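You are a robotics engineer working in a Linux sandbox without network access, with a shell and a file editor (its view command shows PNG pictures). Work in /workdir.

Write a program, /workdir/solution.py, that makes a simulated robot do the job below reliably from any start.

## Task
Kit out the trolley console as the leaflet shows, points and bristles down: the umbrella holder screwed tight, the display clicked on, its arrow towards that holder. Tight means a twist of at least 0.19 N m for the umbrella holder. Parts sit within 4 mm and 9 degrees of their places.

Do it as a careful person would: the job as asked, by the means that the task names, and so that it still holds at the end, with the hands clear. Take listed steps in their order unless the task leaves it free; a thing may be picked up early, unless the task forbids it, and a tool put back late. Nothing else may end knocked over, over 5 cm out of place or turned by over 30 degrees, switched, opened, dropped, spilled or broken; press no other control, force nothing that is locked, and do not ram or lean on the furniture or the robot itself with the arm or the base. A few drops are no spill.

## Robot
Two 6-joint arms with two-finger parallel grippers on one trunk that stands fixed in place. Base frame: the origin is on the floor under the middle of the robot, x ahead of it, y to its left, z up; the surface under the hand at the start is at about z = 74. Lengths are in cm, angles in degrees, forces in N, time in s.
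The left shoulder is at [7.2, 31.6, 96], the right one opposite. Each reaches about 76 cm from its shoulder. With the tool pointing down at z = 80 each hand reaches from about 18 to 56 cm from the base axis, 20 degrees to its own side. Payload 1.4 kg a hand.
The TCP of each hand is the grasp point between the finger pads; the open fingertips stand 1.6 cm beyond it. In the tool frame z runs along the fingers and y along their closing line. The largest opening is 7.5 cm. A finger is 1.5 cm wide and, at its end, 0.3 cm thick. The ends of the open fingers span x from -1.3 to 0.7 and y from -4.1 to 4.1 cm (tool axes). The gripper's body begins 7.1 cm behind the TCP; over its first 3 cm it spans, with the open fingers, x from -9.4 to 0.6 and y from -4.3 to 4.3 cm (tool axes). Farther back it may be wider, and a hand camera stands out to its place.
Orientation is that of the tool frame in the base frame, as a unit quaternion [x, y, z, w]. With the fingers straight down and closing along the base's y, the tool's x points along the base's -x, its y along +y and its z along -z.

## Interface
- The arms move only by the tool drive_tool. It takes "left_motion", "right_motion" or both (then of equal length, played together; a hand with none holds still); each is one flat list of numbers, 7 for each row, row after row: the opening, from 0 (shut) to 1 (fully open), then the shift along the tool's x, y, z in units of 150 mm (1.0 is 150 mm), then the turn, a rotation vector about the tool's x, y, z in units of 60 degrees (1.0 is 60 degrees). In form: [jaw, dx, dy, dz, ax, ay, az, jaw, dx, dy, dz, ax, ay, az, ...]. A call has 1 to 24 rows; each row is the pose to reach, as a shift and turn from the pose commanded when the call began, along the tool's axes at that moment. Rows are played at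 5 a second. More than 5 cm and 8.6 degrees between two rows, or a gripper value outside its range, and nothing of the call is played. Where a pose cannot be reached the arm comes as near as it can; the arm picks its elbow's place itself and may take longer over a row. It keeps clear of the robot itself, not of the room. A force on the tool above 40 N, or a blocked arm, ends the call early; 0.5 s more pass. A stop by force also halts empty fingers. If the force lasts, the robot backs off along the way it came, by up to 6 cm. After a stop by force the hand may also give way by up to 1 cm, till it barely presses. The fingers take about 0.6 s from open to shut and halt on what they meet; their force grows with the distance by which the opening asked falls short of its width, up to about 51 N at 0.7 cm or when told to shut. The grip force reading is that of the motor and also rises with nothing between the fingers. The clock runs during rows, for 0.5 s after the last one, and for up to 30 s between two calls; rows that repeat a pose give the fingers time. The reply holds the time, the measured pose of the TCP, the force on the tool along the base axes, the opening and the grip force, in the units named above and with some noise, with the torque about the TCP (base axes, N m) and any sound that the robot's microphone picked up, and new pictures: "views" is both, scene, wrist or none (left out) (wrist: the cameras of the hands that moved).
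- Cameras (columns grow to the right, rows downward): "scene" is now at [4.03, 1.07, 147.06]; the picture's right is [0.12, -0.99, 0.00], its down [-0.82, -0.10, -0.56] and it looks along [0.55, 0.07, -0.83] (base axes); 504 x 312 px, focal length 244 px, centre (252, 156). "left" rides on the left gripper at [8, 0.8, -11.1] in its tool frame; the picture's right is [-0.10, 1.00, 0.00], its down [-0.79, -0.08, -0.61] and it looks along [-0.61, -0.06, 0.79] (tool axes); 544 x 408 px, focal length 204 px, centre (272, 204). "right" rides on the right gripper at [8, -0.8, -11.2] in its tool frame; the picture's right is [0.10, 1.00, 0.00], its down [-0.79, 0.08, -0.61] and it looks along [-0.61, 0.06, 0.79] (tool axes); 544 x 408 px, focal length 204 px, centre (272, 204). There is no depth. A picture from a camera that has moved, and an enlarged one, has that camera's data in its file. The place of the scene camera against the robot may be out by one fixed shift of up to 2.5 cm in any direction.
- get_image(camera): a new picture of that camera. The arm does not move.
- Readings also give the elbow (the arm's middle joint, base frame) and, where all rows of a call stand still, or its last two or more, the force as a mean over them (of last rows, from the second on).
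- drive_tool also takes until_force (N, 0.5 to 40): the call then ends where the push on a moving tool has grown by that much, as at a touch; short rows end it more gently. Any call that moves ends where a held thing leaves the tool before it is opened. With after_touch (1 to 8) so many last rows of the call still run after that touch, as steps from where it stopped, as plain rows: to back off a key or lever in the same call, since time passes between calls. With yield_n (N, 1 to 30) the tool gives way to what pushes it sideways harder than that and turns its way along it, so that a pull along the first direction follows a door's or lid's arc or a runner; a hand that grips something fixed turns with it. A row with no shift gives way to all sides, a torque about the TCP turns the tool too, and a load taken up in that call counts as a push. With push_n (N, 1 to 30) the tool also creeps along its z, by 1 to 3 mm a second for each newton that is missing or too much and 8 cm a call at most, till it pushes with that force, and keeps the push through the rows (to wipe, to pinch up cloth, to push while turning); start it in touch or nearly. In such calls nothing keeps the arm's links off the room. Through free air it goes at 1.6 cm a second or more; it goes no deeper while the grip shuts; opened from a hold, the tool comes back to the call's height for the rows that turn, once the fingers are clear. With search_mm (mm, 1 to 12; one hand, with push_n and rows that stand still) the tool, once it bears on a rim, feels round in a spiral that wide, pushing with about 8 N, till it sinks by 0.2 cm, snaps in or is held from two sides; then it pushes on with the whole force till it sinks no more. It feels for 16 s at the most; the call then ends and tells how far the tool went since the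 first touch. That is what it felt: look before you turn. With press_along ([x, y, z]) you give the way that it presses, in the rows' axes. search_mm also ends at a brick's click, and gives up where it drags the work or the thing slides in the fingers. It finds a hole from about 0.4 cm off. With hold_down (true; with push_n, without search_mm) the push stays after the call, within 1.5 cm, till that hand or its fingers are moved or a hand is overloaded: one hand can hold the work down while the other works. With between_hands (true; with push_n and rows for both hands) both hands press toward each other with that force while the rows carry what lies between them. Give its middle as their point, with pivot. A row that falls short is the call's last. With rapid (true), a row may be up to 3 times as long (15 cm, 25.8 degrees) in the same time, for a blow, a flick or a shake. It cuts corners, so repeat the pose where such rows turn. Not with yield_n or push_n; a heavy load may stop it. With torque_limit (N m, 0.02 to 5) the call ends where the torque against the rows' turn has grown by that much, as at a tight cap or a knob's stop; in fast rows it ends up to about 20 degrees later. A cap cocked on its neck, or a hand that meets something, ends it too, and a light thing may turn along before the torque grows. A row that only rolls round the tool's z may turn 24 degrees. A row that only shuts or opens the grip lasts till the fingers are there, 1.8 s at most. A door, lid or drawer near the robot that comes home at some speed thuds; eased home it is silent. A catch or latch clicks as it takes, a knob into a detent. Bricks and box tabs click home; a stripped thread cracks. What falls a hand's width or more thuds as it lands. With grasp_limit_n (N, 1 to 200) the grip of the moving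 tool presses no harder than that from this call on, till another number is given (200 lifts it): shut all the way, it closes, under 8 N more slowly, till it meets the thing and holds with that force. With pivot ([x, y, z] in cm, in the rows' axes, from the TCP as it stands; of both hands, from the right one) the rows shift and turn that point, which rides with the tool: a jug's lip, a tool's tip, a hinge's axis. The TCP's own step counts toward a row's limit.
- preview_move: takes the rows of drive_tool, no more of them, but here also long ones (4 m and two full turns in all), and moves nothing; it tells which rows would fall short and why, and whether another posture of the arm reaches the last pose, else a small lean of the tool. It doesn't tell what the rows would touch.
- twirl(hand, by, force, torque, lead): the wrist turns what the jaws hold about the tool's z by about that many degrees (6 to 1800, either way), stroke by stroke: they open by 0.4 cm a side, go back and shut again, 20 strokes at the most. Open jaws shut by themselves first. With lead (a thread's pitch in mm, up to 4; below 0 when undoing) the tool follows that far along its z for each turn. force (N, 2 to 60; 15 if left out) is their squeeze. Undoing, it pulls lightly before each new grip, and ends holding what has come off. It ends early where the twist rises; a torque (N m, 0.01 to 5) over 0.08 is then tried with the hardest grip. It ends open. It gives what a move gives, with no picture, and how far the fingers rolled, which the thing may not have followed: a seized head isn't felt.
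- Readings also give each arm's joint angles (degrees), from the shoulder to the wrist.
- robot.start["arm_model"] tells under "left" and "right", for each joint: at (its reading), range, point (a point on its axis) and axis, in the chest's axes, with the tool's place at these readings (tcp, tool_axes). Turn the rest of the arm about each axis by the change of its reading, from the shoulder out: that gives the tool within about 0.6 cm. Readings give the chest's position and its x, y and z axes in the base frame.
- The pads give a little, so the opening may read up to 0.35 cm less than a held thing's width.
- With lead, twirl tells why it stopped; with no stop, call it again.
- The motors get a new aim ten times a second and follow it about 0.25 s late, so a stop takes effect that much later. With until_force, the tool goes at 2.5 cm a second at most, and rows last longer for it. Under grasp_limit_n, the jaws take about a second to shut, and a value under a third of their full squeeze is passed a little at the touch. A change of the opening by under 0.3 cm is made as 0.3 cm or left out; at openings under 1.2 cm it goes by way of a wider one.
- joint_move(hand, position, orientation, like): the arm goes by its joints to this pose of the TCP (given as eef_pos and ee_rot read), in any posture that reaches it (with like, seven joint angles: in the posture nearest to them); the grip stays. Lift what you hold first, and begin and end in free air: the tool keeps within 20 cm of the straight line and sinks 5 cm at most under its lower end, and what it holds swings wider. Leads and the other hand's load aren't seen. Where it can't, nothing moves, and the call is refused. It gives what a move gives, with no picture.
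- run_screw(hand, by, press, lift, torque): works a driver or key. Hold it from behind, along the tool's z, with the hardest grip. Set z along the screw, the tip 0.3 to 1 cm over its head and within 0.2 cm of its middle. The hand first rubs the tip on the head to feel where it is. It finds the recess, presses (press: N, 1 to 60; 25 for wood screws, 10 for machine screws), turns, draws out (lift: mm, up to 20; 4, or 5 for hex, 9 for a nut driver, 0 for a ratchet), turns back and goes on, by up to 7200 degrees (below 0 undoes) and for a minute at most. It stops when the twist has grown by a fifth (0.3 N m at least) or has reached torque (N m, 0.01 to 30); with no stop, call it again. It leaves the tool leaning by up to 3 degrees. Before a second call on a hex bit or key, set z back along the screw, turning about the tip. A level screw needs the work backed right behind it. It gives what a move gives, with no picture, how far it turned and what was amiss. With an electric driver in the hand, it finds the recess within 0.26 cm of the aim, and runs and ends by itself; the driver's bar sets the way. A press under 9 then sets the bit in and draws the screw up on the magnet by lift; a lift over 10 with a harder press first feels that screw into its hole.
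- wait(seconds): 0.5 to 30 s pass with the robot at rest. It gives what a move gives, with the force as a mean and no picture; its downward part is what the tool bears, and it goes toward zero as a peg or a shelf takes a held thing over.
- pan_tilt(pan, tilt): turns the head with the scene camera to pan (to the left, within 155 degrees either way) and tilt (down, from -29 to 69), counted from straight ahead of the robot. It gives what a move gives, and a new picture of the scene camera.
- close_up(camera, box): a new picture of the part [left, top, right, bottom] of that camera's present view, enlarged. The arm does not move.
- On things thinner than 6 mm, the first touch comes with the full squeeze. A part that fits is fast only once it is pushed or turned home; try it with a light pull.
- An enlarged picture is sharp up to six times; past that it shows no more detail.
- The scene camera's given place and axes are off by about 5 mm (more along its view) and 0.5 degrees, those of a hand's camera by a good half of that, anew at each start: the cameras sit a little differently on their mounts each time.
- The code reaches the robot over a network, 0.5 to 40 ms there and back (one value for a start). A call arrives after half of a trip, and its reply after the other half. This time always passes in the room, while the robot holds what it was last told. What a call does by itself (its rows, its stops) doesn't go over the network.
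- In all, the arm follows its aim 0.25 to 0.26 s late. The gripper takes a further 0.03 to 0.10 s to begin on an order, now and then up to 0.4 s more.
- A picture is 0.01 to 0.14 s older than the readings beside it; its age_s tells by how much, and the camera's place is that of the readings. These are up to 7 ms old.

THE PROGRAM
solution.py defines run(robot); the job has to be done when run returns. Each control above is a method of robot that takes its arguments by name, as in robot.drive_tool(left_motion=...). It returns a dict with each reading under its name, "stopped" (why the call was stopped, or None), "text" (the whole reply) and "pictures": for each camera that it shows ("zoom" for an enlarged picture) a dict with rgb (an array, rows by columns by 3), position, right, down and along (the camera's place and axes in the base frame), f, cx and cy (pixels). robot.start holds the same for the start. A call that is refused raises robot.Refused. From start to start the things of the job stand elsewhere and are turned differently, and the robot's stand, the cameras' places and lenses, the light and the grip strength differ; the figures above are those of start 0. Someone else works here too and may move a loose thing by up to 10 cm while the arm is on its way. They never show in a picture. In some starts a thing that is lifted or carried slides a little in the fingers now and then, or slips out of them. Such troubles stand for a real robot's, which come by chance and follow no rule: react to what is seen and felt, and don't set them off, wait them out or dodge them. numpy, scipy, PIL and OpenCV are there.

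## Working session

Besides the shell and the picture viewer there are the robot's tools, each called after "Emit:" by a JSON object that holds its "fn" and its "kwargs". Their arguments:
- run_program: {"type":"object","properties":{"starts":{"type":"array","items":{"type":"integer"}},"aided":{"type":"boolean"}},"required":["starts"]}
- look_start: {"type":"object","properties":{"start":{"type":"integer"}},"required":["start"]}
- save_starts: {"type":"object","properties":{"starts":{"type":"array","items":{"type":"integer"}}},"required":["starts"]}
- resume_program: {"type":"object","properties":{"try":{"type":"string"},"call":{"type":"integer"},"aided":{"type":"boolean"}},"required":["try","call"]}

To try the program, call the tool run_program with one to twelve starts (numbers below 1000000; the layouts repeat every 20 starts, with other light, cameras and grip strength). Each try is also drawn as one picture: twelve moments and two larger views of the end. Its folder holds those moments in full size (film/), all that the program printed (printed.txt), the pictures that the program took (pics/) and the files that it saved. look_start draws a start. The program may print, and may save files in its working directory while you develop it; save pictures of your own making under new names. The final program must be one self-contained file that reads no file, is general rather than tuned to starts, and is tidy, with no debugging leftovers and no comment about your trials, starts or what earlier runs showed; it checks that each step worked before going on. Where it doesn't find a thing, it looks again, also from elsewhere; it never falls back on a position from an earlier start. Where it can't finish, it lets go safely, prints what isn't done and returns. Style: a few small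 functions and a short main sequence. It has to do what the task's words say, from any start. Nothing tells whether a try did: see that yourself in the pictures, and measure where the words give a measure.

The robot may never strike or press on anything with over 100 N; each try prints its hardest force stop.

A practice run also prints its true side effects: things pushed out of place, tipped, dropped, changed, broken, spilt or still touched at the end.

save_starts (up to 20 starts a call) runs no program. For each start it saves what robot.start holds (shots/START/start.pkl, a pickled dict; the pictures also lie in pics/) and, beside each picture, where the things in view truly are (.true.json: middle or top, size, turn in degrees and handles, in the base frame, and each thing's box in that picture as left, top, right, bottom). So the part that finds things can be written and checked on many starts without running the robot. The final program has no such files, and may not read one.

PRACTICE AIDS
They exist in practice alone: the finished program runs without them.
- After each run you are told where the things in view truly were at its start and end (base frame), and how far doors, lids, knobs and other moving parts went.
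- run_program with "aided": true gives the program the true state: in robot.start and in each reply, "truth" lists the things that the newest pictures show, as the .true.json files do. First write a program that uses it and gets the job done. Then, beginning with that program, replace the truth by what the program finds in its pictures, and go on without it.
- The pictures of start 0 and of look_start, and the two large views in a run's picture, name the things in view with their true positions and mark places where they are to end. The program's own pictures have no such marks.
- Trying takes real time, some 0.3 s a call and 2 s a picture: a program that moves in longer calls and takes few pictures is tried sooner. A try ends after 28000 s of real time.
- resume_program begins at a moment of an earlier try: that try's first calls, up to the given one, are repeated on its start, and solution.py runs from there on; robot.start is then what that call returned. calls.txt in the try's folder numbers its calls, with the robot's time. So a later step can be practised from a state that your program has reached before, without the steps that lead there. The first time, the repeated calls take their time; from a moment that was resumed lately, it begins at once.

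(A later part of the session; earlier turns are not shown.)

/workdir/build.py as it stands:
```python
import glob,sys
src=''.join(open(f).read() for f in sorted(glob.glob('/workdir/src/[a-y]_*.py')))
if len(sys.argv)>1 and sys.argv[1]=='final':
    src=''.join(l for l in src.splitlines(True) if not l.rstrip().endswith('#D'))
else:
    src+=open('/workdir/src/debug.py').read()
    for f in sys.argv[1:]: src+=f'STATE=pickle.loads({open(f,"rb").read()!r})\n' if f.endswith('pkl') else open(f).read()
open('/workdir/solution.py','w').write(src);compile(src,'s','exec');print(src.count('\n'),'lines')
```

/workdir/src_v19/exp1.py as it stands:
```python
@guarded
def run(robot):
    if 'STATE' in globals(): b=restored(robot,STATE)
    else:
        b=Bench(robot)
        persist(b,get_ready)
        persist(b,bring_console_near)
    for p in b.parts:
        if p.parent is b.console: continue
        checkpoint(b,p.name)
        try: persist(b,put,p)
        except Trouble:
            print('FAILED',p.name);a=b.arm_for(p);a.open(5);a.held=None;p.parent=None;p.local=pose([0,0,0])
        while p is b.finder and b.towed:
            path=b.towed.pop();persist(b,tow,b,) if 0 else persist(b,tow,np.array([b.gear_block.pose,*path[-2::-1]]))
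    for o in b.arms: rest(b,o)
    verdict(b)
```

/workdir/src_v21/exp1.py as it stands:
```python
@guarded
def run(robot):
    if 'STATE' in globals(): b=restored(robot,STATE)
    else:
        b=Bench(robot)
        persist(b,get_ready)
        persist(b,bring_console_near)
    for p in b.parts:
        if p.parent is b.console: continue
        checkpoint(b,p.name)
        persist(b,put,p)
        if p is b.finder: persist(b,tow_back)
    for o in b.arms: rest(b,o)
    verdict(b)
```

```bash
cd /workdir && cat src/f_bench.py src/i_main.py src/debug.py src/exp1.py
```

```text
# ---------------------------------------------------------------- where things are

class Bench:
    """The things on the table as last seen, the arms and the cameras."""

    def __init__(self, robot):
        self.robot = robot
        self.left, self.right = self.arms = Arm(robot, "left"), Arm(robot, "right")
        self.console = Thing("console", console_solids())
        self.gear_block, self.tee_block = Thing("gear block", block_solids()), Thing("tee block", block_solids())
        self.bases = [self.console, self.gear_block, self.tee_block]
        self.parts = make_parts(self.gear_block, self.tee_block)
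        self.holder, self.display, self.card, self.finder, self.cleaner = (self.parts[k] for k in (0, 1, 5, 6, 11))
        self.overview, self.towed = None, []

    def arm_for(self, part):
        """The arm that holds a part, or else the one on its side."""
        on_left = part.middle[1] > 0 if part.parent is None else part.block is self.tee_block
        return next((arm for arm in self.arms if arm.held is part), self.left if on_left else self.right)

    def other(self, arm):
        return self.left if arm is self.right else self.right

    def group(self, base):
        return [base] + [part for part in self.parts if part.parent is base]

    def ground(self, thing):
        """What stands still round a thing."""
        if thing in self.bases:
            return self.standing()
        return [t for t in (self.group(thing.parent) if thing.parent else self.standing()) if t is not thing]

    def besides(self, things):
        known = [thing for base in self.bases if base.local is not None for thing in self.group(base)]
        known += [part for part in self.parts if part.parent not in self.bases]
        known += [thing for arm in self.arms for thing in (arm.hand, *arm.limbs)]
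        return [thing for thing in known if thing not in things]

    def enlarged(self, camera, whole, point, radius):
        """A new picture of what lies within a radius of a point."""
        depth = carry(inv(whole.camera), [point])[0, 2]
        half = whole.size * np.clip(radius * whole.f / depth / whole.size[1], 1 / 12, 1 / 2)
        middle = np.clip(whole.pixels([point])[0], half, whole.size - half)
        return self.robot.close_up(camera=camera, box=np.r_[middle - half, middle + half].tolist())["pictures"]["zoom"]

    def from_above(self, point=None, radius=17.0):
        if point is None:
            return View(self.robot.get_image(camera="scene")["pictures"]["scene"], self.overview.camera)
        return View(self.enlarged("scene", self.overview, point, radius), self.overview.camera)

    def follow(self, base, view, shift=1.0, turn=3.0):
        """Fit a base, with what stands on it, near where it was; tells how well it is seen."""
        things = self.group(base)
        fit = Fit([view], things, self.besides(things), base.pose, spread(shift * FLAT + self.height_doubt * UP, turn * UP))
        if fit.seen > 0.4:
            base.pose = fit.motion @ base.pose
        return fit.seen

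    def search(self, base, view):
        """Find a base anywhere on the table."""
        found, before = [], base.local
        for guess in likely_poses(view, self.group(base), pose([52, 0, TABLE]), (32, 56), 1.5):
            base.pose = guess
            found.append((self.follow(base, view, 1.2, 5), base.pose))
        for _, guess in sorted(found, key=lambda f: -f[0])[:4]:
            near, sides = self.from_above(guess[:3, 3] + 3 * UP), []
            for turn in (0, 180):
                base.pose = guess @ pose(yaw=turn)
                sides.append((self.follow(base, near), base.pose))
            seen, base.pose = max(sides, key=lambda f: f[0])
            say(base.name, np.round([f[0] for f in found], 2), np.round([f[0] for f in sides], 2))  #D
            if seen > 0.44:
                return near
        base.local = before
        raise Trouble(f"the {base.name} is not to be seen")

    def confirm(self, part, doubt):
        """Fit a part in a near picture from above; tells how well it is seen."""
        fit = Fit([self.from_above(part.middle, 8)], [part], self.besides([part]), pose(part.middle), doubt)
        keep("confirm " + part.name, fit)  #D
        part.pose = fit.motion @ part.pose
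        return fit.seen

    def gauge(self, part, views):
        """Fit a part in its place, all or only some of the way down; tells how well it is seen."""
        found, part.parent = [], self.console
        for high in (0, 0.7, 1.4, 2.1):
            part.local = shifted(part.place, high * UP)
            mouth = self.console.pose @ pose([*part.place[:2, 3], DECK])
            fit = Fit(views, [part], self.besides([part]), mouth, spread([0.1, 0.1, 0.4], 3 + high))
            keep(("seated " if not high else "raised ") + part.name, fit, part, self.besides([part]))  #D
            found.append((fit.seen - 0.05 * (high > 0), fit.motion @ part.pose))
        seen, part.pose = max(found, key=lambda f: f[0])
        return seen

    def lay_down(self, part, guess):
        """Slide a part that seems to be on the table along the line of sight onto what is in fact under it."""
        for level in (DECK, BLOCK_TOP, 0):
            part.pose = guess
            ray = part.middle - self.overview.camera[:3, 3]
            part.pose = shifted(guess, ray * level / ray[2])
            if clearance(self.bases, np.array([[[*part.middle[:2], TABLE + level - 0.2]]]), 1) < 0:
                return

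    def seek(self, part):
        """Find a lost part: in its place, where it waited, near where it was last, or anywhere on the table."""
        last, part.missing = part.middle, False
        if self.gauge(part, [self.from_above((self.console.pose @ part.place)[:3, 3] + 4 * UP, 8)]) > 0.5:
            return
        part.parent, part.local = part.block, part.home
        if self.confirm(part, spread([0.2, 0.2, 0.4], 3)) > 0.5:
            return
        part.parent = None
        for x, y in [last[:2]] + [(self.table_edge + x, y) for x in (16, 44) for y in (0, 40, -40)]:
            view, found = self.from_above([x, y, TABLE], 16), []
            view.ignore([*self.besides([part]), self.leaflet])
            for rest in part.rests:
                for guess in likely_poses(view, [part], shifted(rest, [x, y, TABLE]), (16, 23), 0.35):
                    self.lay_down(part, guess)
                    found.append((self.confirm(part, spread([0.3, 0.3, 0.05], [2, 2, 5])), part.pose))
            seen, part.pose = max(found, key=lambda f: f[0])
            say("  sought", seen, part.middle, part.pose[:3, 2])  #D
            if seen > 0.55:
                return
        part.pose = pose(last * FLAT)
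        raise Missing(part)

    def survey(self, pan, tilt):
        """Find the console and the blocks, and set the scene camera right by them."""
        picture = self.robot.pan_tilt(pan=pan, tilt=tilt)["pictures"]["scene"]
        self.overview = View(picture, given_pose(picture))
        self.height_doubt = 1.5
        views = [self.search(base, self.overview) for base in self.bases]
        lift = TABLE - np.mean([base.pose[2, 3] for base in self.bases])
        camera, self.height_doubt = shifted(self.overview.camera, lift * UP), 0.0
        for base in self.bases:
            base.pose = upright(base.pose, TABLE)
        for _ in range(3):
            for view, base in zip(views, self.bases):
                view.camera = self.overview.camera = camera
                self.follow(base, view, 0.3, 1)
            things = self.standing()
            fit = Fit(views, things, self.besides(things), self.console.pose, spread(0.3, 0.5))
            camera = inv(fit.motion) @ camera
            say(lift, fit.seen, fit.x * [1, 1, 1, 57, 57, 57])  #D
        self.mark_bounds()

    def mark_bounds(self):
        """The table's front edge is the first line across it; the leaflet stands behind the console."""
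        corners = [carry(base.pose, base.solids[0].points)[:, 0] for base in self.bases]
        self.leaflet = Thing("leaflet", [slab(6, 46, -3, 30, at=(3, 0))], pose([corners[0].max() + 2.5, self.console.pose[1, 3], TABLE], pitch=15))
        xs = np.arange(np.concatenate(corners).min() - 1, 16, -0.25)
        pixels = self.overview.pixels(np.stack(np.broadcast_arrays(xs[:, None], np.arange(-25, 25), TABLE), -1))
        lines = norm(np.median(self.overview.slopes(pixels, 1.0)[1], axis=1)) > 0.06
        self.table_edge = xs[lines.argmax()] - 0.5

    def standing(self):
        return [thing for base in self.bases for thing in self.group(base)]

    def from_hand(self, arm, point=None, radius=6.0):
        if point is None:
            return arm.see(self.robot.get_image(camera=arm.side)["pictures"][arm.side])
        whole = View(self.robot.start["pictures"][arm.side], arm.pose @ arm.mount)
        return arm.see(self.enlarged(arm.side, whole, point, radius))

    def look(self, arm, things=None, view=None):
        """Find out where the hand truly is, from how its camera sees things that stand still."""
        things, view = things or self.standing(), view or self.from_hand(arm)
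        doubt, change = arm.expect()
        view.camera = arm.pose @ arm.mount
        fit = Fit([view], things, self.besides(things + arm.limbs), arm.pose, doubt)
        keep("look", fit)  #D
        if fit.seen < 0.38:
            raise Trouble("things are not where they were")
        arm.learn(fit, doubt, change)
        view.camera = arm.pose @ arm.mount
        return view


def likely_poses(view, things, middle, extent, spacing, count=6):
    """The few places and turns of the first of some things, about a pose, at which the most of their edges are seen."""
    shifts = np.mgrid[-extent[0]:extent[0]:spacing, -extent[1]:extent[1]:spacing, 0:1].reshape(3, -1).T
    poses, scores = [], []
    for yaw in range(0, 360, 10):
        things[0].pose = pose(middle[:3, 3], yaw) @ shifted(middle, -middle[:3, 3])
        score = Edges(view, things, []).score(pose(shifts), 1.5)
        scores.append(np.sort(score)[-300:])
        poses.append(shifted(things[0].pose, shifts[score.argsort()[-300:]]))
    poses, scores, best = np.concatenate(poses), np.concatenate(scores), []
    for _ in range(count):
        best.append(poses[scores.argmax()])
        scores[(norm(poses[:, :3, 3] - best[-1][:3, 3]) < 1.5 + 2 * spacing) & (abs(wrap(yaw_of(poses) - yaw_of(best[-1]))) < 25)] = 0
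    return best


# ---------------------------------------------------------------- the job

def look_round(bench):
    """Take the arms out of the picture and find the console and the blocks; tells whether they were found."""
    for pan, tilt in (0, 56), (0, 48), (15, 60), (-15, 60):
        try:
            for arm in bench.arms:
                swing(arm, arm.rest_pose)
            bench.survey(pan, tilt)
            return True
        except Trouble as trouble:
            print("Trouble:", trouble)
    return False


def stand_back(bench):
    """Free the fingers, take the hands out of the way and look where the console and the blocks are."""
    for arm in bench.arms:
        if gap_between(arm.pose, arm.rest_pose)[0] > 3:
            arm.move(arm.pose)
            arm.open(0 if arm.held else arm.opening + 1.0)
            if arm.held and not arm.holds(arm.held):
                arm.lose()
            arm.move(arm.raised(arm.aim, 2))
    for arm in bench.arms:
        rest(bench, arm)
    for base in bench.bases:
        refind(bench, base)


def let_go(bench):
    """Set down what a hand still holds where it was taken."""
    for arm in bench.arms:
        if arm.held:
            rest(bench, arm)
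            bench.look(arm)
            arm.move(arm.held.taken_from @ inv(arm.held.local), speed=2, until_force=12)
            arm.lose()
    stand_back(bench)


def inspect(bench):
    """With the hands clear, see that all parts are still in their places."""
    stand_back(bench)
    for part in bench.group(bench.console)[1:]:
        before = part.local
        part.missing, part.local = bench.confirm(part, spread(0.2, 4)) < 0.3, before


def persist(bench, task, *things):
    """Do a step; after a mishap, stand back, look and try it again. Tells whether it was done."""
    for attempt in range(4):
        try:
            if attempt:
                stand_back(bench)
            task(bench, *things)
            return True
        except (Trouble, ValueError, IndexError, bench.robot.Refused) as trouble:
            print("Trouble:", trouble)
            if not isinstance(trouble, Trouble): print(traceback.format_exc())  #D
            snapshot(bench)  #D
    return False


def kit_out(bench):
    for part in bench.parts:
        if not part.seated: checkpoint(bench, part.name)  #D
        for _ in range(2):
            if not part.seated and not persist(bench, put, part):
                persist(bench, let_go)
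        if part is bench.finder:
            persist(bench, tow_back)


def run(robot):
    bench = Bench(robot)
    if look_round(bench) and all(persist(bench, calibrate, arm) for arm in bench.arms):
        persist(bench, bring_console_near)
        for _ in range(2):
            kit_out(bench)
            if persist(bench, inspect) and all(part.seated for part in bench.parts):
                break
    left_over = [part.name for part in bench.parts if not part.seated]
    print("Not done: " + ", ".join(left_over) if left_over else "The console is kitted out.")
    verdict(bench)  #D

import pickle, time, traceback
np.set_printoptions(precision=2,suppress=True,linewidth=200)
def say(*a): print(*[f'{x:.2f}' if isinstance(x,(float,np.floating)) else np.array(x) if isinstance(x,tuple) else x for x in a])
KEPT=[];COUNT=[0]
def overlay(fit,k):
    e=fit.edges[k];im=cv2.resize(e.view.rgb,None,fx=2,fy=2,interpolation=cv2.INTER_CUBIC)
    off,cl=e.offsets(fit.motion,2)
    for u,o,c in zip(e.view.pixels(carry(fit.motion,e.points)),off,cl):
        cv2.circle(im,tuple(np.round(((np.clip(u,-99,9999)+.5)*2-.5)*16).astype(int).tolist()),18,(0,255,0) if c>.3 and abs(o)<1 else (255,0,255),-1,cv2.LINE_AA,4)
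    return im
def keep(name,fit,part=None,others=None):
    COUNT[0]+=1
    say(f'  [{COUNT[0]}]',name,fit.seen,fit.count,fit.x*[1,1,1,57,57,57])
    for k in range(len(fit.edges)): cv2.imwrite(f'f{COUNT[0]:04d}_{k}.jpg',overlay(fit,k)[...,::-1],[cv2.IMWRITE_JPEG_QUALITY,75])
    if part is not None:
        KEPT.append(dict(n=COUNT[0],name=name,pose=fit.motion@part.pose,frame=fit.frame,others=[(t.name,t.pose,len(t.solids) and float(t.solids[3 if t.name=='hand' else 0].points[:,1].min()),float(t.solids[0].points[:,2].max())) for t in others],
            views=[(cv2.imencode('.jpg',e.view.rgb,[cv2.IMWRITE_JPEG_QUALITY,97,cv2.IMWRITE_JPEG_SAMPLING_FACTOR,cv2.IMWRITE_JPEG_SAMPLING_FACTOR_444])[1],e.view.f,e.view.centre,e.view.camera) for e in fit.edges]))
class Counted:
    def __init__(s,robot): s.r=robot;s.n=0;s.start=robot.start;s.Refused=robot.Refused;s.pics=0
    def __getattr__(s,name):
        def call(**k):
            s.n+=1;r=getattr(s.r,name)(**k);s.pics+=len(r.get('pictures') or ())
            t=[l for l in r['text'].split('\n') if l.strip() and 'joints allow' not in l and not l.startswith(('stops so','left_','right_','chest','head','clock'))]
            if t and name not in ('get_image','close_up','pan_tilt'): say('   TEXT',s.n,' | '.join(t)[:400])
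            return r
        return call
ARM='jaw errors doubt command seen_at given_mount mount read opening'.split()
def checkpoint(b,label):
    things=b.bases+b.parts+[a.hand for a in b.arms]
    st=dict(arms=[{k:getattr(a,k) for k in ARM} for a in b.arms],things=[(t.local,t.parent and things.index(t.parent),{k:v for k,v in vars(t).items() if k in ('fast','missing')}) for t in things],
       over=(b.overview.f,b.overview.centre,b.overview.camera,b.overview.rgb.shape),edge=b.table_edge,leaflet=b.leaflet.pose,towed=b.towed,n=b.robot.n,count=COUNT[0])
    pickle.dump(st,open(f'cp{b.robot.n}.pkl','wb'));say('=====',label,'call',b.robot.n,'clock',max(a.reply['clock'] for a in b.arms))
def restored(robot,st):
    pic=dict(rgb=np.zeros((408,544,3),'u1'),f=204.,cx=272,cy=204,position=[0,0,0],right=[1,0,0],down=[0,1,0],along=[0,0,1])
    robot.n=st['n'];COUNT[0]=st['count'];robot.start=dict(robot.wait(seconds=.5),pictures=dict(left=pic,right=pic))
    b=Bench(robot);things=b.bases+b.parts+[a.hand for a in b.arms]
    for t,(T,p,d) in zip(things,st['things']): t.local=T;t.parent=None if p is None else things[p];vars(t).update(d)
    for p,(T,_,d) in zip(b.parts,st['things'][3:]):
        if 'fast' not in d and p.parent is b.console: p.fast=True
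    for a,d in zip(b.arms,st['arms']):
        vars(a).update(d);a.take(robot.start);a.held=next((p for p in b.parts if p.parent is a.hand),None)
    f,c,C,shape=st['over'];b.overview=View(dict(rgb=np.zeros(shape,'u1'),f=f,cx=c[0]+.5,cy=c[1]+.5),C);b.height_doubt=0
    b.mark_bounds();b.table_edge=st['edge'];b.leaflet.pose=st['leaflet'];b.towed=st.get('towed',[])
    return b
def guarded(fn):
    def run(robot):
        t=time.time();robot=Counted(robot)
        try: fn(robot)
        except Exception: print(traceback.format_exc())
        pickle.dump(KEPT,open('kept.pkl','wb'));say('real',time.time()-t,'cpu',time.process_time(),'pics',robot.pics);print(' '*3000)
    return run

def snapshot(b):
    r=b.robot.close_up(camera='scene',box=[90,70,414,270]);cv2.imwrite(f's{COUNT[0]:04d}.jpg',r['pictures']['zoom']['rgb'][...,::-1])
    ours=[p.middle for p in b.parts if p.parent is None or p.parent.local is not None]+[t.pose[:3,3]+[0,0,h] for t,h in zip(b.bases,(2.4,1.2,1.2)) if t.local is not None]
    for t in r.get('truth') or ():
        if 'centre' in t and ours and max(t['size'])<30 and 'leaf' not in t['name'] and norm(np.array(ours)-t['centre']).min()>1.8: say('   TRUTH',t['name'],t['centre'],t['yaw'],t['tilt'])
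def verdict(b):
    r=b.robot.get_image(camera='scene');T=r.get('truth')
    b.from_above(b.console.pose[:3,3]+4*UP,13)
    if not T: return
    c=next(t for t in T if t['name']=='trolley console');C=pose([*c['centre'][:2],74],yaw_of(b.console.pose)+wrap(c['yaw']-yaw_of(b.console.pose))*.5);o=[]
    for p in b.parts:
        w=carry(C@p.place,[p.length/2*UP])[0];t=min((t for t in T if 'centre' in t),key=lambda t:norm(w-t['centre']));d=norm(w-t['centre'])
        o.append('?' if d>2.4 else f'{10*d:.0f}' if d<.35 and (t['tilt']<8 or 'ball' in p.name or 'chip' in p.name and abs(t['tilt']-90)<8) else f'<{p.name} {d:.1f} {t["tilt"]}>')
    say('VERDICT',*o)
full_run=run
@guarded
def run(robot):
    if 'STATE' not in globals(): return full_run(robot)
    b=restored(robot,STATE)
    kit_out(b)
    persist(b,inspect)
    print([p.name for p in b.parts if not p.seated],'not done')
    verdict(b)
```

```bash
cd /workdir && cat src/g_plan.py
```

```text
# ---------------------------------------------------------------- choosing grips and ways

PAD = pose([-0.15, 0, 0.75])
LEANS = np.array([0, 8, 15, 22, 30, 38, 46, 55, 65, -8, -15, -22, -30])
SLANTS = np.array([50, 58, 66, 74, -50, -58, -66])
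LIFT = 3.5
EASY_REACH = 40.5, -3.0, -95.0  # x, y and yaw of the console that suit both arms' joints best
TRAIL = 37.0  # a block that is pulled by one end follows like a trailer of this length


def clearance(things, points, most):
    """The least distance from the things, up to `most`, for each set of points (sets x points x 3)."""
    flat = points.reshape(-1, 3)
    distance = np.full(len(flat), float(most))
    low = np.flatnonzero(flat[:, 2] < TABLE + 25)
    x, y, z = flat[low].T.copy()
    for thing in things:
        corners = carry(thing.pose, np.vstack([solid.points for solid in thing.solids]))
        start, end = corners.min(0) - most, corners.max(0) + most
        near = low[(z < end[2]) & (x > start[0]) & (x < end[0]) & (y > start[1]) & (y < end[1])]
        own = carry(inv(thing.pose), flat[near])
        for solid in thing.solids:
            if len(near) and np.ptp(solid.points[:, 2]) > 0.1:
                distance[near] = np.minimum(distance[near], solid.distance(own, most))
    return distance.reshape(points.shape[:-1]).min(-1)


def slack_at(arm, tools, lift=LIFT):
    return np.minimum(arm.angles(tools)[1], arm.angles(shifted(tools, lift * UP))[1])


def merit(bench, arm, tools, opening, spared, lift=LIFT):
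    """How well each tool pose keeps off the joints' ends and off other things; below zero it will not do."""
    slack = slack_at(arm, tools, lift)
    value, able = np.minimum(slack - 2, -1.0), slack > 2
    points = carry(tools[able], gripper_points(opening, 0.5))
    room = clearance([t for t in [*bench.parts, bench.leaflet] if t not in spared], points, 1.5)
    room = np.minimum(room, clearance([bench.other(arm).hand], points, 5) - 3.5)
    floor = np.minimum(clearance([b for b in bench.bases if b not in spared], points, 1), points[..., 2].min(-1) - TABLE)
    ease = 10 + np.minimum(slack[able], 12) / 2 + 8 * np.sqrt(np.maximum(room, 0))
    value[able] = np.where((room > 0.2) & (floor > -0.15), ease, ease / 50 - 1)
    return value


def sight(bench, arm, tools, point, part):
    """From 0 to 1, how freely the hand's camera sees a point from each tool pose."""
    rays = np.linspace((tools @ arm.mount)[..., :3, 3], point, 50, axis=-2)
    return np.maximum(clearance([p for p in bench.parts if p is not part], rays, 1), 0)


def grips(part):
    """Tool poses in the part's frame: headings x leans. A lying part is taken aslant, with the fingers' very ends."""
    leans, pad = (SLANTS, pose([0, 0, 1.95 - part.width / 2])) if part.lying else (LEANS, PAD)
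    return tool_pose(part.height * UP, np.array(part.headings)[:, None], leans) @ inv(pad)


def seat_for(bench, part):
    """Where the part is let go: at its place, or as much higher as keeps the fingers off the deck."""
    thread = 0.5 if part is bench.holder else 0
    return shifted(bench.console.pose @ part.place, max(DECK + 1.25 - part.place[2, 3] - part.height, thread) * UP)


def second_sight(bench, arm, tools, point):
    """From 0 to 1, how well the scene camera sees a point past the hand, and from another side than the hand's camera."""
    line_of_sight = unit(bench.overview.camera[:3, 3] - point)
    ray = carry(inv(tools), point + np.arange(4, 30)[:, None] * line_of_sight)
    room = np.min([solid.distance(ray.reshape(-1, 3), 3) for solid in gripper_solids(1.0)[6:8]], 0).reshape(ray.shape[:-1])
    apart = norm(np.cross(unit((tools @ arm.mount)[..., :3, 3] - point), line_of_sight))
    return np.maximum(room.min(-1), 0) / 3 * np.minimum(apart / 0.6, 1)


def placing_merit(bench, arm, part, tools):
    mouth = carry(bench.console.pose, [[*part.place[:2, 3], DECK]])[0]
    value = merit(bench, arm, tools, part.width + 0.8, [part], max(part.rim + 1.2 - part.place[2, 3], LIFT))
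    bonus = 5 * sight(bench, arm, tools, mouth, part) + 3 * second_sight(bench, arm, tools, mouth)
    return value + np.where(value > 0, bonus, bonus / 50)


def placing_merits(bench, arm, part):
    """For each grip, the merit of placing the part, turned in the best of the ways in which it fits."""
    value = placing_merit(bench, arm, part, seat_for(bench, part) @ grips(part))
    return np.maximum(value, value.max(0)) if len(part.spins) > 1 and part.parent is not bench.console else value


def times_tried(part, tools):
    return sum(abs(tools - tried)[..., :3, :3].max((-2, -1)) < 0.1 for tried in part.tried)


def choose_grip(bench, arm, part):
    """The best grip that serves both where the part is and where it goes; rather an untried one, and rather untipped."""
    options, placing = grips(part), placing_merits(bench, arm, part)
    awkward = abs(np.degrees(np.arcsin(-options[..., 2, 0])) - 10) / 5 + 30 * abs((part.pose @ options)[..., 2, 1])
    awkward += 6 * times_tried(part, options)
    for tip, lift in (0, LIFT), (0, 0), (2, 0), (4, 0):
        tools = arm.tipped(part.pose @ options, tip)
        taking = merit(bench, arm, tools, part.width + 1.0, [part], lift)
        value = np.where(np.minimum(taking, placing) > 0, 100 + (taking + placing) / 2 - awkward, -1)
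        best = np.unravel_index(value.argmax(), value.shape)
        say(part.name, "heading", part.headings[best[0]], "lean", np.degrees(np.arcsin(-options[best][2, 0])), "merit", value[best], tip, lift)  #D
        if value[best] > 0:
            return inv(part.pose) @ tools[best]
    raise Trouble(f"the {part.name} is out of reach")


def route(bench, arm, goal):
    """Joint readings along a smooth way to a tool pose that keeps the hand and its load clear."""
    load = [arm.held] if arm.held else []
    points = [gripper_points(round(arm.opening if load else arm.jaw), 1.2)] + [carry(part.local, part.points) for part in load]
    things = [t for t in [*bench.bases, *bench.parts, bench.leaflet] if t not in load]
    ends, rng = np.array([arm.aim, goal]), np.random.default_rng(0)
    best = np.inf, None, None
    for width in (1, 3, 5, 8):
        out = unit((ends[:, :3, 3] - SHOULDER[arm.side]) * FLAT)
        rise = rng.uniform(0, 1, (16, 1, 1)) * 0.6 + rng.uniform(0, 0.4, (16, 2, 1))
        tilts = Rotation.from_rotvec((np.cross(out, UP) * rise * rng.uniform(0.2, 1, (16, 2, 1))).reshape(-1, 3))
        vias = shifted(ends, 24 * rise * UP + width * (rng.standard_normal((16, 2, 3)) - out / 2))
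        vias[..., :3, :3] = tilts.as_matrix().reshape(16, 2, 3, 3) @ ends[:, :3, :3]
        knots = np.tile(arm.angles(ends)[0][[0, 0, 1, 1]], (16, 1, 1))
        knots[:, 1:3] = np.clip(arm.angles(vias)[0], JOINT_RANGE[:, 0] + 2, JOINT_RANGE[:, 1] - 2)
        tools = arm.frames(curve(knots, 28))[-1]
        swept = carry(tools, np.vstack(points))
        room = np.minimum(clearance(things, swept, 3.5), swept[..., 2].min(-1) - TABLE)
        steps = norm(np.gradient(tools[..., :3, 3], axis=1))
        cost = (steps * (1 + (3.5 - room) ** 3)).sum(1) + 100 * np.maximum(room[0, [0, -1]].min() - room.min(1), 0)
        k = cost.argmin()
        best = min(best, (cost[k], knots[k], room[k]), key=lambda b: b[0])
        if best[2][7:-7].min() > 2.5 and best[2].min() > best[2][[0, -1]].min() - 0.2:
            break
    say("route", width, best[0], best[2][::3])  #D
    if best[2].min() < min(0.15, best[2][0] - 0.1):
        raise Trouble("there is no free way for the hand")
    return curve(best[1], 400)


def curve(knots, count):
    t = (1 - np.cos(np.linspace(0, np.pi, count))) / 2
    return np.c_[(1 - t) ** 3, 3 * t * (1 - t) ** 2, 3 * t ** 2 * (1 - t), t ** 3] @ knots


def swing(arm, goal):
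    """Go straight by the joints, high above the table."""
    arm.sweep(curve(arm.angles(np.array([arm.aim, arm.aim, goal, goal]))[0], 400))


def travel(bench, arm, goal):
    arm.sweep(route(bench, arm, goal))


# ---------------------------------------------------------------- bringing the work within reach

# the console's walls that can be pinched: the place, the heading along the wall, and its thickness
WALLS = ([((0.5, 6.48), 0, 4.6)] + [((-10.2, y), 0, 1.1) for y in (-8.2, -2.7, 2.7, 8.2)]
         + [((-12.96, y), 90, 1.1) for y in (-5.4, 0, 5.4)])
PINCHES = [(tool_pose([*at, DECK - 0.4 - width / 12], heading + turn, lean) @ inv(PAD), width)
           for at, heading, width in WALLS for turn in (0, 180) for lean in LEANS[1:7]]


def pinch_cost(grip, width):
    """The thick wall and upright fingers give the surest hold."""
    return 3 - width / 4 + abs(grip[2, 0]) / 2 + abs(grip[1, 3]) / 40


def pinchable(bench, arm, tools, width):
    return merit(bench, arm, tools, width + 1.6, [bench.console]) > 0


def table_room(bench, base, poses, *more):
    """For each pose of a base, its distance from other things on the table and how far it keeps behind the table's edge."""
    rim = carry(poses, surface(base.solids[1:2], 1.5) * FLAT + UP)
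    others = [t for t in [*bench.bases, *bench.parts, *more] if t is not base and t.parent is None]
    return clearance(others, rim, 2), rim[..., 0].min(-1) - bench.table_edge


def least_by_region(values, regions):
    least = np.full(regions.max() + 1, np.inf)
    np.minimum.at(least, regions[regions > 0], values[regions > 0])
    return least[regions]


def cheapest_way(cells, toll, start, ends):
    """Flat indices of the cheapest way through a grid's open cells, each cell having a cost for ending there."""
    nodes, places = np.flatnonzero(cells), np.argwhere(cells)
    a, b = KDTree(places).query_pairs(1.8, output_type="ndarray").T
    lengths = norm(places[a] - places[b]) * (toll[cells][a] + toll[cells][b])
    first = np.searchsorted(nodes, start)
    cost, before = dijkstra(csr_matrix((lengths, (a, b)), (len(nodes),) * 2), False, first, True)
    way = [(ends[cells] + cost / 200).argmin()]
    while way[-1] != first:
        way.append(before[way[-1]])
    return nodes[way[::-1]]


def next_drag(bench):
    """Arm, grip, wall thickness and path for the first of the few drags that bring the console within easy reach."""
    start, (best_x, best_y, best_yaw) = bench.console.pose, EASY_REACH
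    goal = pose([max(best_x, bench.table_edge + 10), best_y, TABLE], best_yaw)
    x, y, yaw = np.mgrid[-6:36:1.5, -30:30:1.5, -15:376:7.5]
    poses = shifted(goal @ pose(yaw=yaw), np.stack([x, y, 0 * x], -1))
    far = np.hypot(norm(poses[..., :3, 3] - start[:3, 3]), (yaw - (yaw_of(start) - best_yaw) % 360) / 5)
    here = far.argmin()
    poses.reshape(-1, 4, 4)[here] = start
    room, inside = np.stack([table_room(bench, bench.console, row, bench.leaflet) for row in poses], 1)
    free = (room > -0.7) & (inside > -4) | (far < 2)
    toll = 1 + 2 * (2 - room) ** 2 + np.maximum(-inside, 0)
    flaws = np.hypot(norm(poses[..., :3, 3] - goal[:3, 3]), wrap(yaw_of(poses) - best_yaw) / 4) - 0.8 * room
    flaws += 4 * np.maximum(1.3 - room, 0) + 1.5 * np.maximum(-inside, 0)
    options = []
    for arm, (grip, width) in product(bench.arms, PINCHES):
        slack = np.full(free.shape, -9, np.float32)
        slack[free] = slack_at(arm, poses[free] @ grip)
        if not pinchable(bench, arm, start[None] @ grip, width)[0]:
            slack[far < 3] = -9
        cost = np.maximum(12 - slack, 0) / 8 + float(pinch_cost(grip, width))
        for cells, brushing in ((room > 0.3) | (far < 2), 0), (free, 4):
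            regions = ndimage.label(cells & (slack > np.minimum(far - 1, 5)), np.ones((3, 3, 3)), np.int16)[0]
            options.append((arm, grip, width, regions, cost + brushing))
    least, best = flaws.flat[here], None
    for *_, regions, cost in options * 4:
        flaws = np.minimum(flaws, least_by_region(flaws, regions) + cost)
    for arm, grip, width, regions, cost in options:
        if least_by_region(flaws, regions).flat[here] + cost.flat[here] < least:
            way = cheapest_way(regions == regions.flat[here], toll, here, flaws)
            way = way[np.cumprod(pinchable(bench, arm, poses.reshape(-1, 4, 4)[way] @ grip, width)) > 0]
            if len(way) > 1 and flaws.flat[way[-1]] + cost.flat[here] < least:
                least, best = flaws.flat[way[-1]] + cost.flat[here], (arm, grip, width, poses.reshape(-1, 4, 4)[way])
    return best


def steadying_pinch(bench, arm):
    """The grip, and the wall's thickness, by which an arm holds the console still, well away from the holder."""
    for grip, width in sorted(PINCHES, key=lambda pinch: pinch_cost(*pinch) + pinch[0][0, 3]):
        if pinchable(bench, arm, bench.console.pose[None] @ grip, width)[0] and slack_at(arm, bench.console.pose @ grip) > 6:
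            return grip, width
    raise Trouble("the console cannot be held")


def reach_margin(bench, arm, part):
    """By how many degrees the joints keep off their ends when a part is taken by a grip that has room at its place."""
    placing = placing_merits(bench, arm, part)
    return np.where(placing > 0, np.minimum(slack_at(arm, part.pose @ grips(part)), placing / 2), -99).max()


def towing_path(bench):
    """Poses through which the gear block trails after the cleaner till card and finder are easily reached."""
    block, arm, handle = bench.gear_block, bench.right, bench.cleaner.home[:3, 3] * FLAT
    pulls = np.mgrid[-24:4:2, -16:17:2, 0:1].reshape(3, -1).T
    yaw, paths = np.full(len(pulls), yaw_of(block.pose)), []
    for t in np.linspace(0, 1, 16):
        paths.append(pose(carry(block.pose, [handle]) + pulls * [t ** 3, t * (2 - t), 0], yaw) @ pose(-handle))
        yaw = yaw + np.degrees((pulls * [3 * t * t, 2 - 2 * t, 0] * paths[-1][:, :3, 0]).sum(1) / 15 / TRAIL)
    room, inside = np.array([table_room(bench, block, poses) for poses in paths[1:]]).min(0)
    value, start = np.full(len(pulls), -np.inf), block.pose
    for k in np.flatnonzero((room > -0.4) & (inside > -5)):
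        block.pose = paths[-1][k]
        margins = np.array([reach_margin(bench, arm, part) for part in (bench.card, bench.finder) if part.parent is block])
        value[k] = (margins + 3 * np.minimum(margins - 5, 0)).sum()
    block.pose = start
    value += 10 * np.minimum(room - 1.2, 0) + np.minimum(inside, 0) - norm(pulls) / 3
    say("tow", pulls[value.argmax()], value.max(), room[value.argmax()], inside[value.argmax()])  #D
    return np.array(paths)[:, value.argmax()]


def towing_grip(bench, path):
    """A low grip on the cleaner that serves all along the gear block's path."""
    block, arm, handle = bench.gear_block, bench.right, bench.cleaner
    options = shifted(grips(handle)[::2, :7].reshape(-1, 4, 4), -2 * UP)
    on_the_way = merit(bench, arm, path[5::5] @ handle.local @ options[:, None], 3.0, bench.group(block)).min(1)
    value = np.minimum(merit(bench, arm, handle.pose @ options, 3.0, [handle]), on_the_way)
    if handle.parent is not block or value.max() < 0:
        raise Trouble("the gear block cannot be towed")
    return options[value.argmax()]


def longest_stroke(bench, arm, part):
    """Grips, turning clockwise, for the longest stroke that the arm can make round a standing part."""
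    options = tool_pose(part.height * UP, np.arange(360, 0, -6)[:, None], LEANS[:4]) @ inv(PAD)
    able = merit(bench, arm, part.pose @ options, part.width + 1.0, [part]) > 0
    counts = np.cumprod([np.roll(able, -k, 0) for k in range(32)], 0).sum(0)
    first, lean = np.unravel_index((counts - LEANS[:4] / 4).argmax(), counts.shape)
    say("stroke", counts[first, lean], LEANS[lean])  #D
    if counts[first, lean] < 3:
        raise Trouble(f"there is no room to turn the {part.name}")
    return np.roll(options[:, lean], -first, 0)[:counts[first, lean]]
```

```bash
cd /workdir && cat src/h_steps.py
```

```text
# ---------------------------------------------------------------- getting ready

def rest(bench, arm):
    """Take an arm out of the way; one that holds a part keeps it over where it took it."""
    goal = arm.raised(arm.held.taken_from @ inv(arm.held.local), LIFT) if arm.held else arm.rest_pose
    if gap_between(arm.aim, goal)[0] > 2:
        travel(bench, arm, goal)


def calibrate(bench, arm):
    """Learn where the hand's camera sits, from the fingers in its picture, and how the arm's readings err."""
    inward = -1 if arm is bench.left else 1
    views = []
    for y, heading, lean in ((0, -20, 15), (15, 60, 25)):
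        swing(arm, tool_pose(SHOULDER[arm.side] + [34, y * inward, 1], heading * inward, lean))
        views.append(bench.look(arm))
    for view in views:
        view.camera = arm.pose @ arm.mount
    fit = Fit(views, [arm.hand], [], view.camera, spread([0.3, 0.3, 0.55], 0.3))
    keep("fingers", fit)  #D
    arm.mount = inv(fit.motion @ arm.pose) @ view.camera
    arm.doubt[6:9, 6:9] += 0.3 * np.eye(3)
    bench.look(arm)
    rest(bench, arm)


def refind(bench, base):
    """Look where a base stands now."""
    seen = bench.follow(base, bench.from_above(base.pose[:3, 3] + 3 * UP), 1.5, 5)
    say("  refind", base.name, seen, base.pose[:2, 3], yaw_of(base.pose))  #D
    if seen < 0.44:
        bench.search(base, bench.from_above())


def locate(bench, arm, thing):
    """See from near by just how a thing stands; a second camera and a wider search settle a doubt."""
    things = bench.group(thing)
    fit = Fit([bench.look(arm)], things, bench.besides(things), thing.pose, thing.play)
    if thing in bench.parts and (fit.seen < 0.6 or thing.parent is None):
        wider = Fit(two_views(bench, arm, thing, bench.ground(thing)), things, bench.besides(things), thing.pose, 3 * thing.play)
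        say("  wider", fit.seen, wider.seen)  #D
        fit = wider if wider.seen > fit.seen - 0.1 else fit
    keep("waiting " + thing.name, fit)  #D
    if fit.seen < 0.35:
        raise Missing(thing)
    thing.pose = fit.motion @ thing.pose


def reach(bench, arm, thing, grip, opening, over):
    """Bring the open fingers down round a thing, looking on the way."""
    arm.jaw = min(opening, 7.5)
    travel(bench, arm, arm.raised(thing.pose @ grip, over))
    locate(bench, arm, thing)
    for height in (over - 1, 0):
        goal = arm.raised(thing.pose @ grip, height)
        for _ in range(5):
            touched = arm.move(goal, speed=4) or arm.force[2] > 10
            if touched:
                arm.move(shifted(arm.pose, GIVE * arm.force))
            if not height or gap_between(arm.pose, goal)[0] > 0.22:
                bench.look(arm, bench.ground(thing))
            say(" reach", height, step_between(goal, arm.pose) * [1, 1, 1, 57, 57, 57], arm.force)  #D
            if gap_between(arm.pose, goal)[0] < 0.22 or touched:
                break
        if gap_between(arm.pose, goal)[0] > 0.6:
            raise Trouble(f"the fingers do not get round the {thing.name}")


def drag(bench, arm, base, path, opening):
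    """Grip a base and slide it through poses; the soft arm is told to make up for its lag, and not to bear down."""
    grip = inv(base.pose) @ arm.pose
    arm.open(0)
    for goal in [*path[1:], path[-1]]:
        arm.nudge(shifted(goal @ grip, 0.04 * arm.force[2] * UP), speed=5)
        base.pose = upright(arm.pose @ inv(grip), TABLE)
        say(" drag", step_between(goal, arm.pose @ inv(grip)) * [1, 1, 1, 57, 57, 57], gap_between(arm.pose, arm.aim), arm.force, arm.moment, arm.opening, arm.reply["stopped"])  #D
        if gap_between(arm.pose, arm.aim)[0] > 7:
            break
    arm.move(base.pose @ grip)
    arm.open(opening)
    arm.move(shifted(arm.aim, 3 * UP))
    rest(bench, arm)
    for moved in bench.bases:
        refind(bench, moved)


def bring_console_near(bench):
    for _ in range(6):
        plan = next_drag(bench)
        if plan is None:
            return
        arm, grip, width, path = plan
        say("pinch", arm.side, width, grip[:2, 3], len(path), path[-1, :2, 3], yaw_of(path[-1]))  #D
        reach(bench, arm, bench.console, grip, width + 1.8, 4)
        drag(bench, arm, bench.console, path, width + 1.5)


def tow(bench, path):
    """Slide the gear block by the cleaner that sticks in it."""
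    reach(bench, bench.right, bench.cleaner, towing_grip(bench, path), 3.0, 5.5)
    drag(bench, bench.right, bench.gear_block, path, 3.5)


def tow_back(bench):
    while bench.towed:
        tow(bench, np.array([bench.gear_block.pose, *bench.towed[-1][-2::-1]]))
        bench.towed.pop()


# ---------------------------------------------------------------- taking and placing

def pick(bench, arm, part):
    towable = part in (bench.card, bench.finder) and part.parent is bench.cleaner.parent is part.block
    if towable and len(bench.towed) < 3 and reach_margin(bench, arm, part) < 2:
        path = towing_path(bench)
        tow(bench, path)
        bench.towed.append(path)
    grip = choose_grip(bench, arm, part)
    part.tried.append(grip)
    reach(bench, arm, part, grip, part.width + 1.0, part.length - part.height + 2.5)
    arm.open(0)
    say("gripped", arm.opening, arm.reply[arm.side + "_grasp_force"])  #D
    measure(bench, arm, part, bench.ground(part))
    part.attach(arm.hand)
    arm.held, part.taken_from = part, part.pose


def two_views(bench, arm, part, ground):
    """Near pictures of a part by the hand's camera and the scene camera, both set right by what stands round it."""
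    close = bench.look(arm, ground, bench.from_hand(arm, carry(part.pose, [2 * UP])[0], 9))
    above = bench.from_above(part.middle, 10)
    above.camera = inv(Fit([above], ground, bench.besides(ground), part.pose, spread(0.2, 0.3)).motion) @ above.camera
    return [close, above]


def measure(bench, arm, part, ground):
    """See where the hand is and how the part sits in it: as before, or slid in the fingers."""
    if not arm.holds(part):
        raise Missing(part)
    views, best = two_views(bench, arm, part, ground), None
    pads = arm.pose @ PAD
    for doubt in spread(0.12, 1.5), spread([0.2, 0.15, 0.5], [2, 8, 1.5]), spread([0.6, 0.15, 1], [2, 20, 1.5]):
        if best is None or best.seen < (0.8 if arm.held else 0.5):
            fit = Fit(views, [part], bench.besides([part]), upright(pads, pads[2, 3]), doubt)
            if best and fit.seen > best.seen + 0.05: say("   SLID", best.seen, fit.seen, fit.x * [1, 1, 1, 57, 57, 57])  #D
            best = fit if best is None or fit.seen > best.seen + 0.05 else best
    keep(part.name, best, part, bench.besides([part]))  #D
    if best.seen < 0.3:
        raise Trouble(f"the {part.name} is not seen in the fingers")
    part.pose = best.motion @ part.pose


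def hover(bench, arm, part, rim):
    """Bring a part over its place; gives the pose in which to let it go."""
    seats = seat_for(bench, part) @ pose(yaw=part.spins)
    tools = seats @ inv(part.local)
    value = placing_merit(bench, arm, part, tools)
    if value.max() < -2:
        raise Trouble(f"the place of the {part.name} is out of reach")
    seat = seats[(value - 0.1 * abs(value) * times_tried(part, tools)).argmax()]
    part.tried.append(seat @ inv(part.local))
    say("hover", value.max(), arm.angles(seat @ inv(part.local))[0])  #D
    travel(bench, arm, arm.raised(upright(seat, rim + 1.2) @ inv(part.local), 1.3))
    bench.look(arm, bench.group(bench.console))
    arm.move(upright(seat, rim + 1.2) @ inv(part.local))
    measure(bench, arm, part, bench.group(bench.console))
    return seat


def sink(arm, part, seat, rim):
    """Lower a held part in short steps, pushing as hard as a tight fit needs; tells whether it got past the rim."""
    height = foot = (arm.aim @ part.local)[2, 3]
    push = 0.0
    for _ in range(40):
        freely = foot < rim - 0.5 and push < 3
        height -= np.clip(foot - seat[2, 3] - 0.1, 0.3, 0.7) if freely else 0.3
        arm.move(arm.braced(upright(seat, height) @ inv(part.local), (push > 3) * min(push + 2, 18)), speed=2 if freely else 0.8)
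        push = arm.force[2]
        foot, aside = part.pose[2, 3] + GIVE * push, norm((part.pose - seat)[:2, 3])
        say(" step", step_between(upright(seat, rim), part.pose) * [1, 1, 1, 57, 57, 57], gap_between(arm.pose, arm.aim)[1], arm.force)  #D
        clicked = part.clips and "snap" in str(arm.reply.get("heard"))
        part.fast |= clicked
        blocked = push > (4.5 if foot > rim - 0.2 or aside > 1.2 else 32) or arm.stopped
        if clicked or blocked or foot < seat[2, 3] + (0.22 if (freely or push < 3) and not part.clips else -0.4):
            break
    if push > 3:
        arm.move(upright(seat, foot) @ inv(part.local))
    return part.fast if part.clips else foot < rim - 0.4


def insert(bench, part):
    """Take a part and put it into its place; where it bears on the rim, lift it and aim anew."""
    arm, rim = bench.arm_for(part), TABLE + part.rim
    rest(bench, bench.other(arm))
    if arm.held is None:
        half_way_in = part.parent is bench.console
        pick(bench, arm, part)
        if half_way_in and sink(arm, part, seat_for(bench, part), rim):
            return release(bench, arm, part)
        arm.move(arm.raised(arm.aim, LIFT), speed=4)
        say("lifted", arm.opening, arm.force, arm.pose[:3, 3] - arm.aim[:3, 3])  #D
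    refind(bench, bench.console)
    seat, lag = hover(bench, arm, part, rim), np.zeros(3)
    for peck in range(14):
        spiral = 0.055 * np.sqrt(max(peck - 1, 0)) * np.array([np.cos(2.4 * peck), np.sin(2.4 * peck), 0])
        aim = shifted(seat, spiral - lag)
        arm.move(upright(aim, rim + 0.3) @ inv(part.local), speed=3)
        measure(bench, arm, part, bench.group(bench.console))
        arm.move(upright(aim, rim + 0.25) @ inv(part.local), speed=1)
        say(" peck", peck, step_between(seat, aim)[:2])  #D
        if sink(arm, part, aim, rim):
            return release(bench, arm, part)
        lag += (np.clip((part.pose - aim)[:3, 3], -0.15, 0.15) * FLAT - lag) / (peck + 1)
    raise Trouble(f"the {part.name} does not go in")


def release(bench, arm, part):
    """Let a part go and see how it stands; till then it counts as missing."""
    arm.open(part.width + 0.9)
    arm.held, part.parent, part.local, part.missing = None, bench.console, part.place, True
    clear = part.length - part.height + 2.2
    arm.move(shifted(arm.aim, min(clear, LIFT) * UP), speed=5)
    if clear > LIFT:
        arm.move(arm.raised(arm.aim, clear - LIFT))
    if bench.gauge(part, two_views(bench, arm, part, bench.ground(part))) < 0.35:
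        raise Missing(part)
    part.missing = False


def wind_up(arm, part):
    """Turn the gripped holder on by single degrees; tells whether it stands a firm twist."""
    for _ in range(12):
        arm.drive([part.pose @ pose(yaw=-1.2) @ inv(part.pose) @ arm.aim])
        say("  wind", yaw_of(arm.aim), yaw_of(arm.pose), arm.moment)  #D
        if arm.moment[2] > TIGHT:
            return True
    return False


def screw(bench):
    """Turn the holder down its stud, stroke by stroke, while the other hand holds the console."""
    arm, helper, part = bench.right, bench.left, bench.holder
    pinch, width = steadying_pinch(bench, helper)
    reach(bench, helper, bench.console, pinch, width + 1.8, 4)
    helper.open(0)
    stroke = longest_stroke(bench, arm, part)
    reach(bench, arm, part, stroke[0], part.width + 1.2, 4)
    way = part.pose @ stroke
    for _ in range(600 // len(way)):
        arm.open(0)
        part.fast = bool(arm.drive(shifted(way, -0.2 * UP), torque_limit=0.3)) and wind_up(arm, part)
        say(" turn", arm.stopped, step_between(arm.aim, arm.pose) * [1, 1, 1, 57, 57, 57], arm.force, arm.moment)  #D
        if part.fast:
            break
        arm.open(part.width + 1.2)
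        arm.drive(way[abs(wrap(yaw_of(way) - yaw_of(arm.aim))).argmin()::-1])
    arm.move(arm.pose)
    helper.open(width + 1.5)
    helper.move(shifted(helper.aim, 3 * UP))
    rest(bench, helper)
    release(bench, arm, part)


def put(bench, part):
    if part.missing:
        bench.seek(part)
    if part.parent is not bench.console or not (part.seated or part is bench.holder):
        insert(bench, part)
    if part is bench.holder and not part.seated:
        screw(bench)
    if not part.seated:
        raise Trouble(f"the {part.name} does not sit right")
```

```bash
cd /workdir && python3 build.py src/exp1.py && cp -r src src_v38 && cat sm lg pt
```

```text
1660 lines
#!/bin/bash
# sm RUN: troubles per start
for d in /workdir/runs/$1_*; do echo "## $(basename $d) pecks $(awk '/^=====/{if(s)printf "%d ",n;n=0;s=1} /^ peck/{n++} END{print n}' $d/printed.txt) $(grep -c 'heard: snap' $d/printed.txt)snap $(grep -c SLID $d/printed.txt)slid $(grep ^real $d/printed.txt | cut -c1-9)"; awk '/^=====/{p=$2" "$3" "$4} /^ *\[[0-9]+\]/{n=$1} /Trouble|FAILED|NOT SEATED|TRUTH|VERDICT|Error|done/||(/TEXT/&&!/torque grew|snap/){print substr(p,1,14), n, substr($0,1,'${W:-130}')}' $d/printed.txt | sed 's/  */ /g' | head -${N:-8}; done
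#!/bin/bash
# lg START [run]: compact log
d=$(ls -d /workdir/runs/${2:-*}_start$1 /workdir/runs/${2:-*}_start$1_* 2>/dev/null | sort | tail -1); sed 's/  */ /g; s/\b0\././g; s/\[ /[/g; s/ \]/]/g' $d/printed.txt | cut -c1-${W:-330}
#!/bin/bash
# pt START "part name" [run]: log of one part
./lg $1 "$3" | awk -v p="$2" '/^=====/&&!/tight|on clip/{on=index($0,p)} on' | grep -v -E "${X:-route|\] look}" | cut -c1-${W:-130} | head -${N:-30}
```

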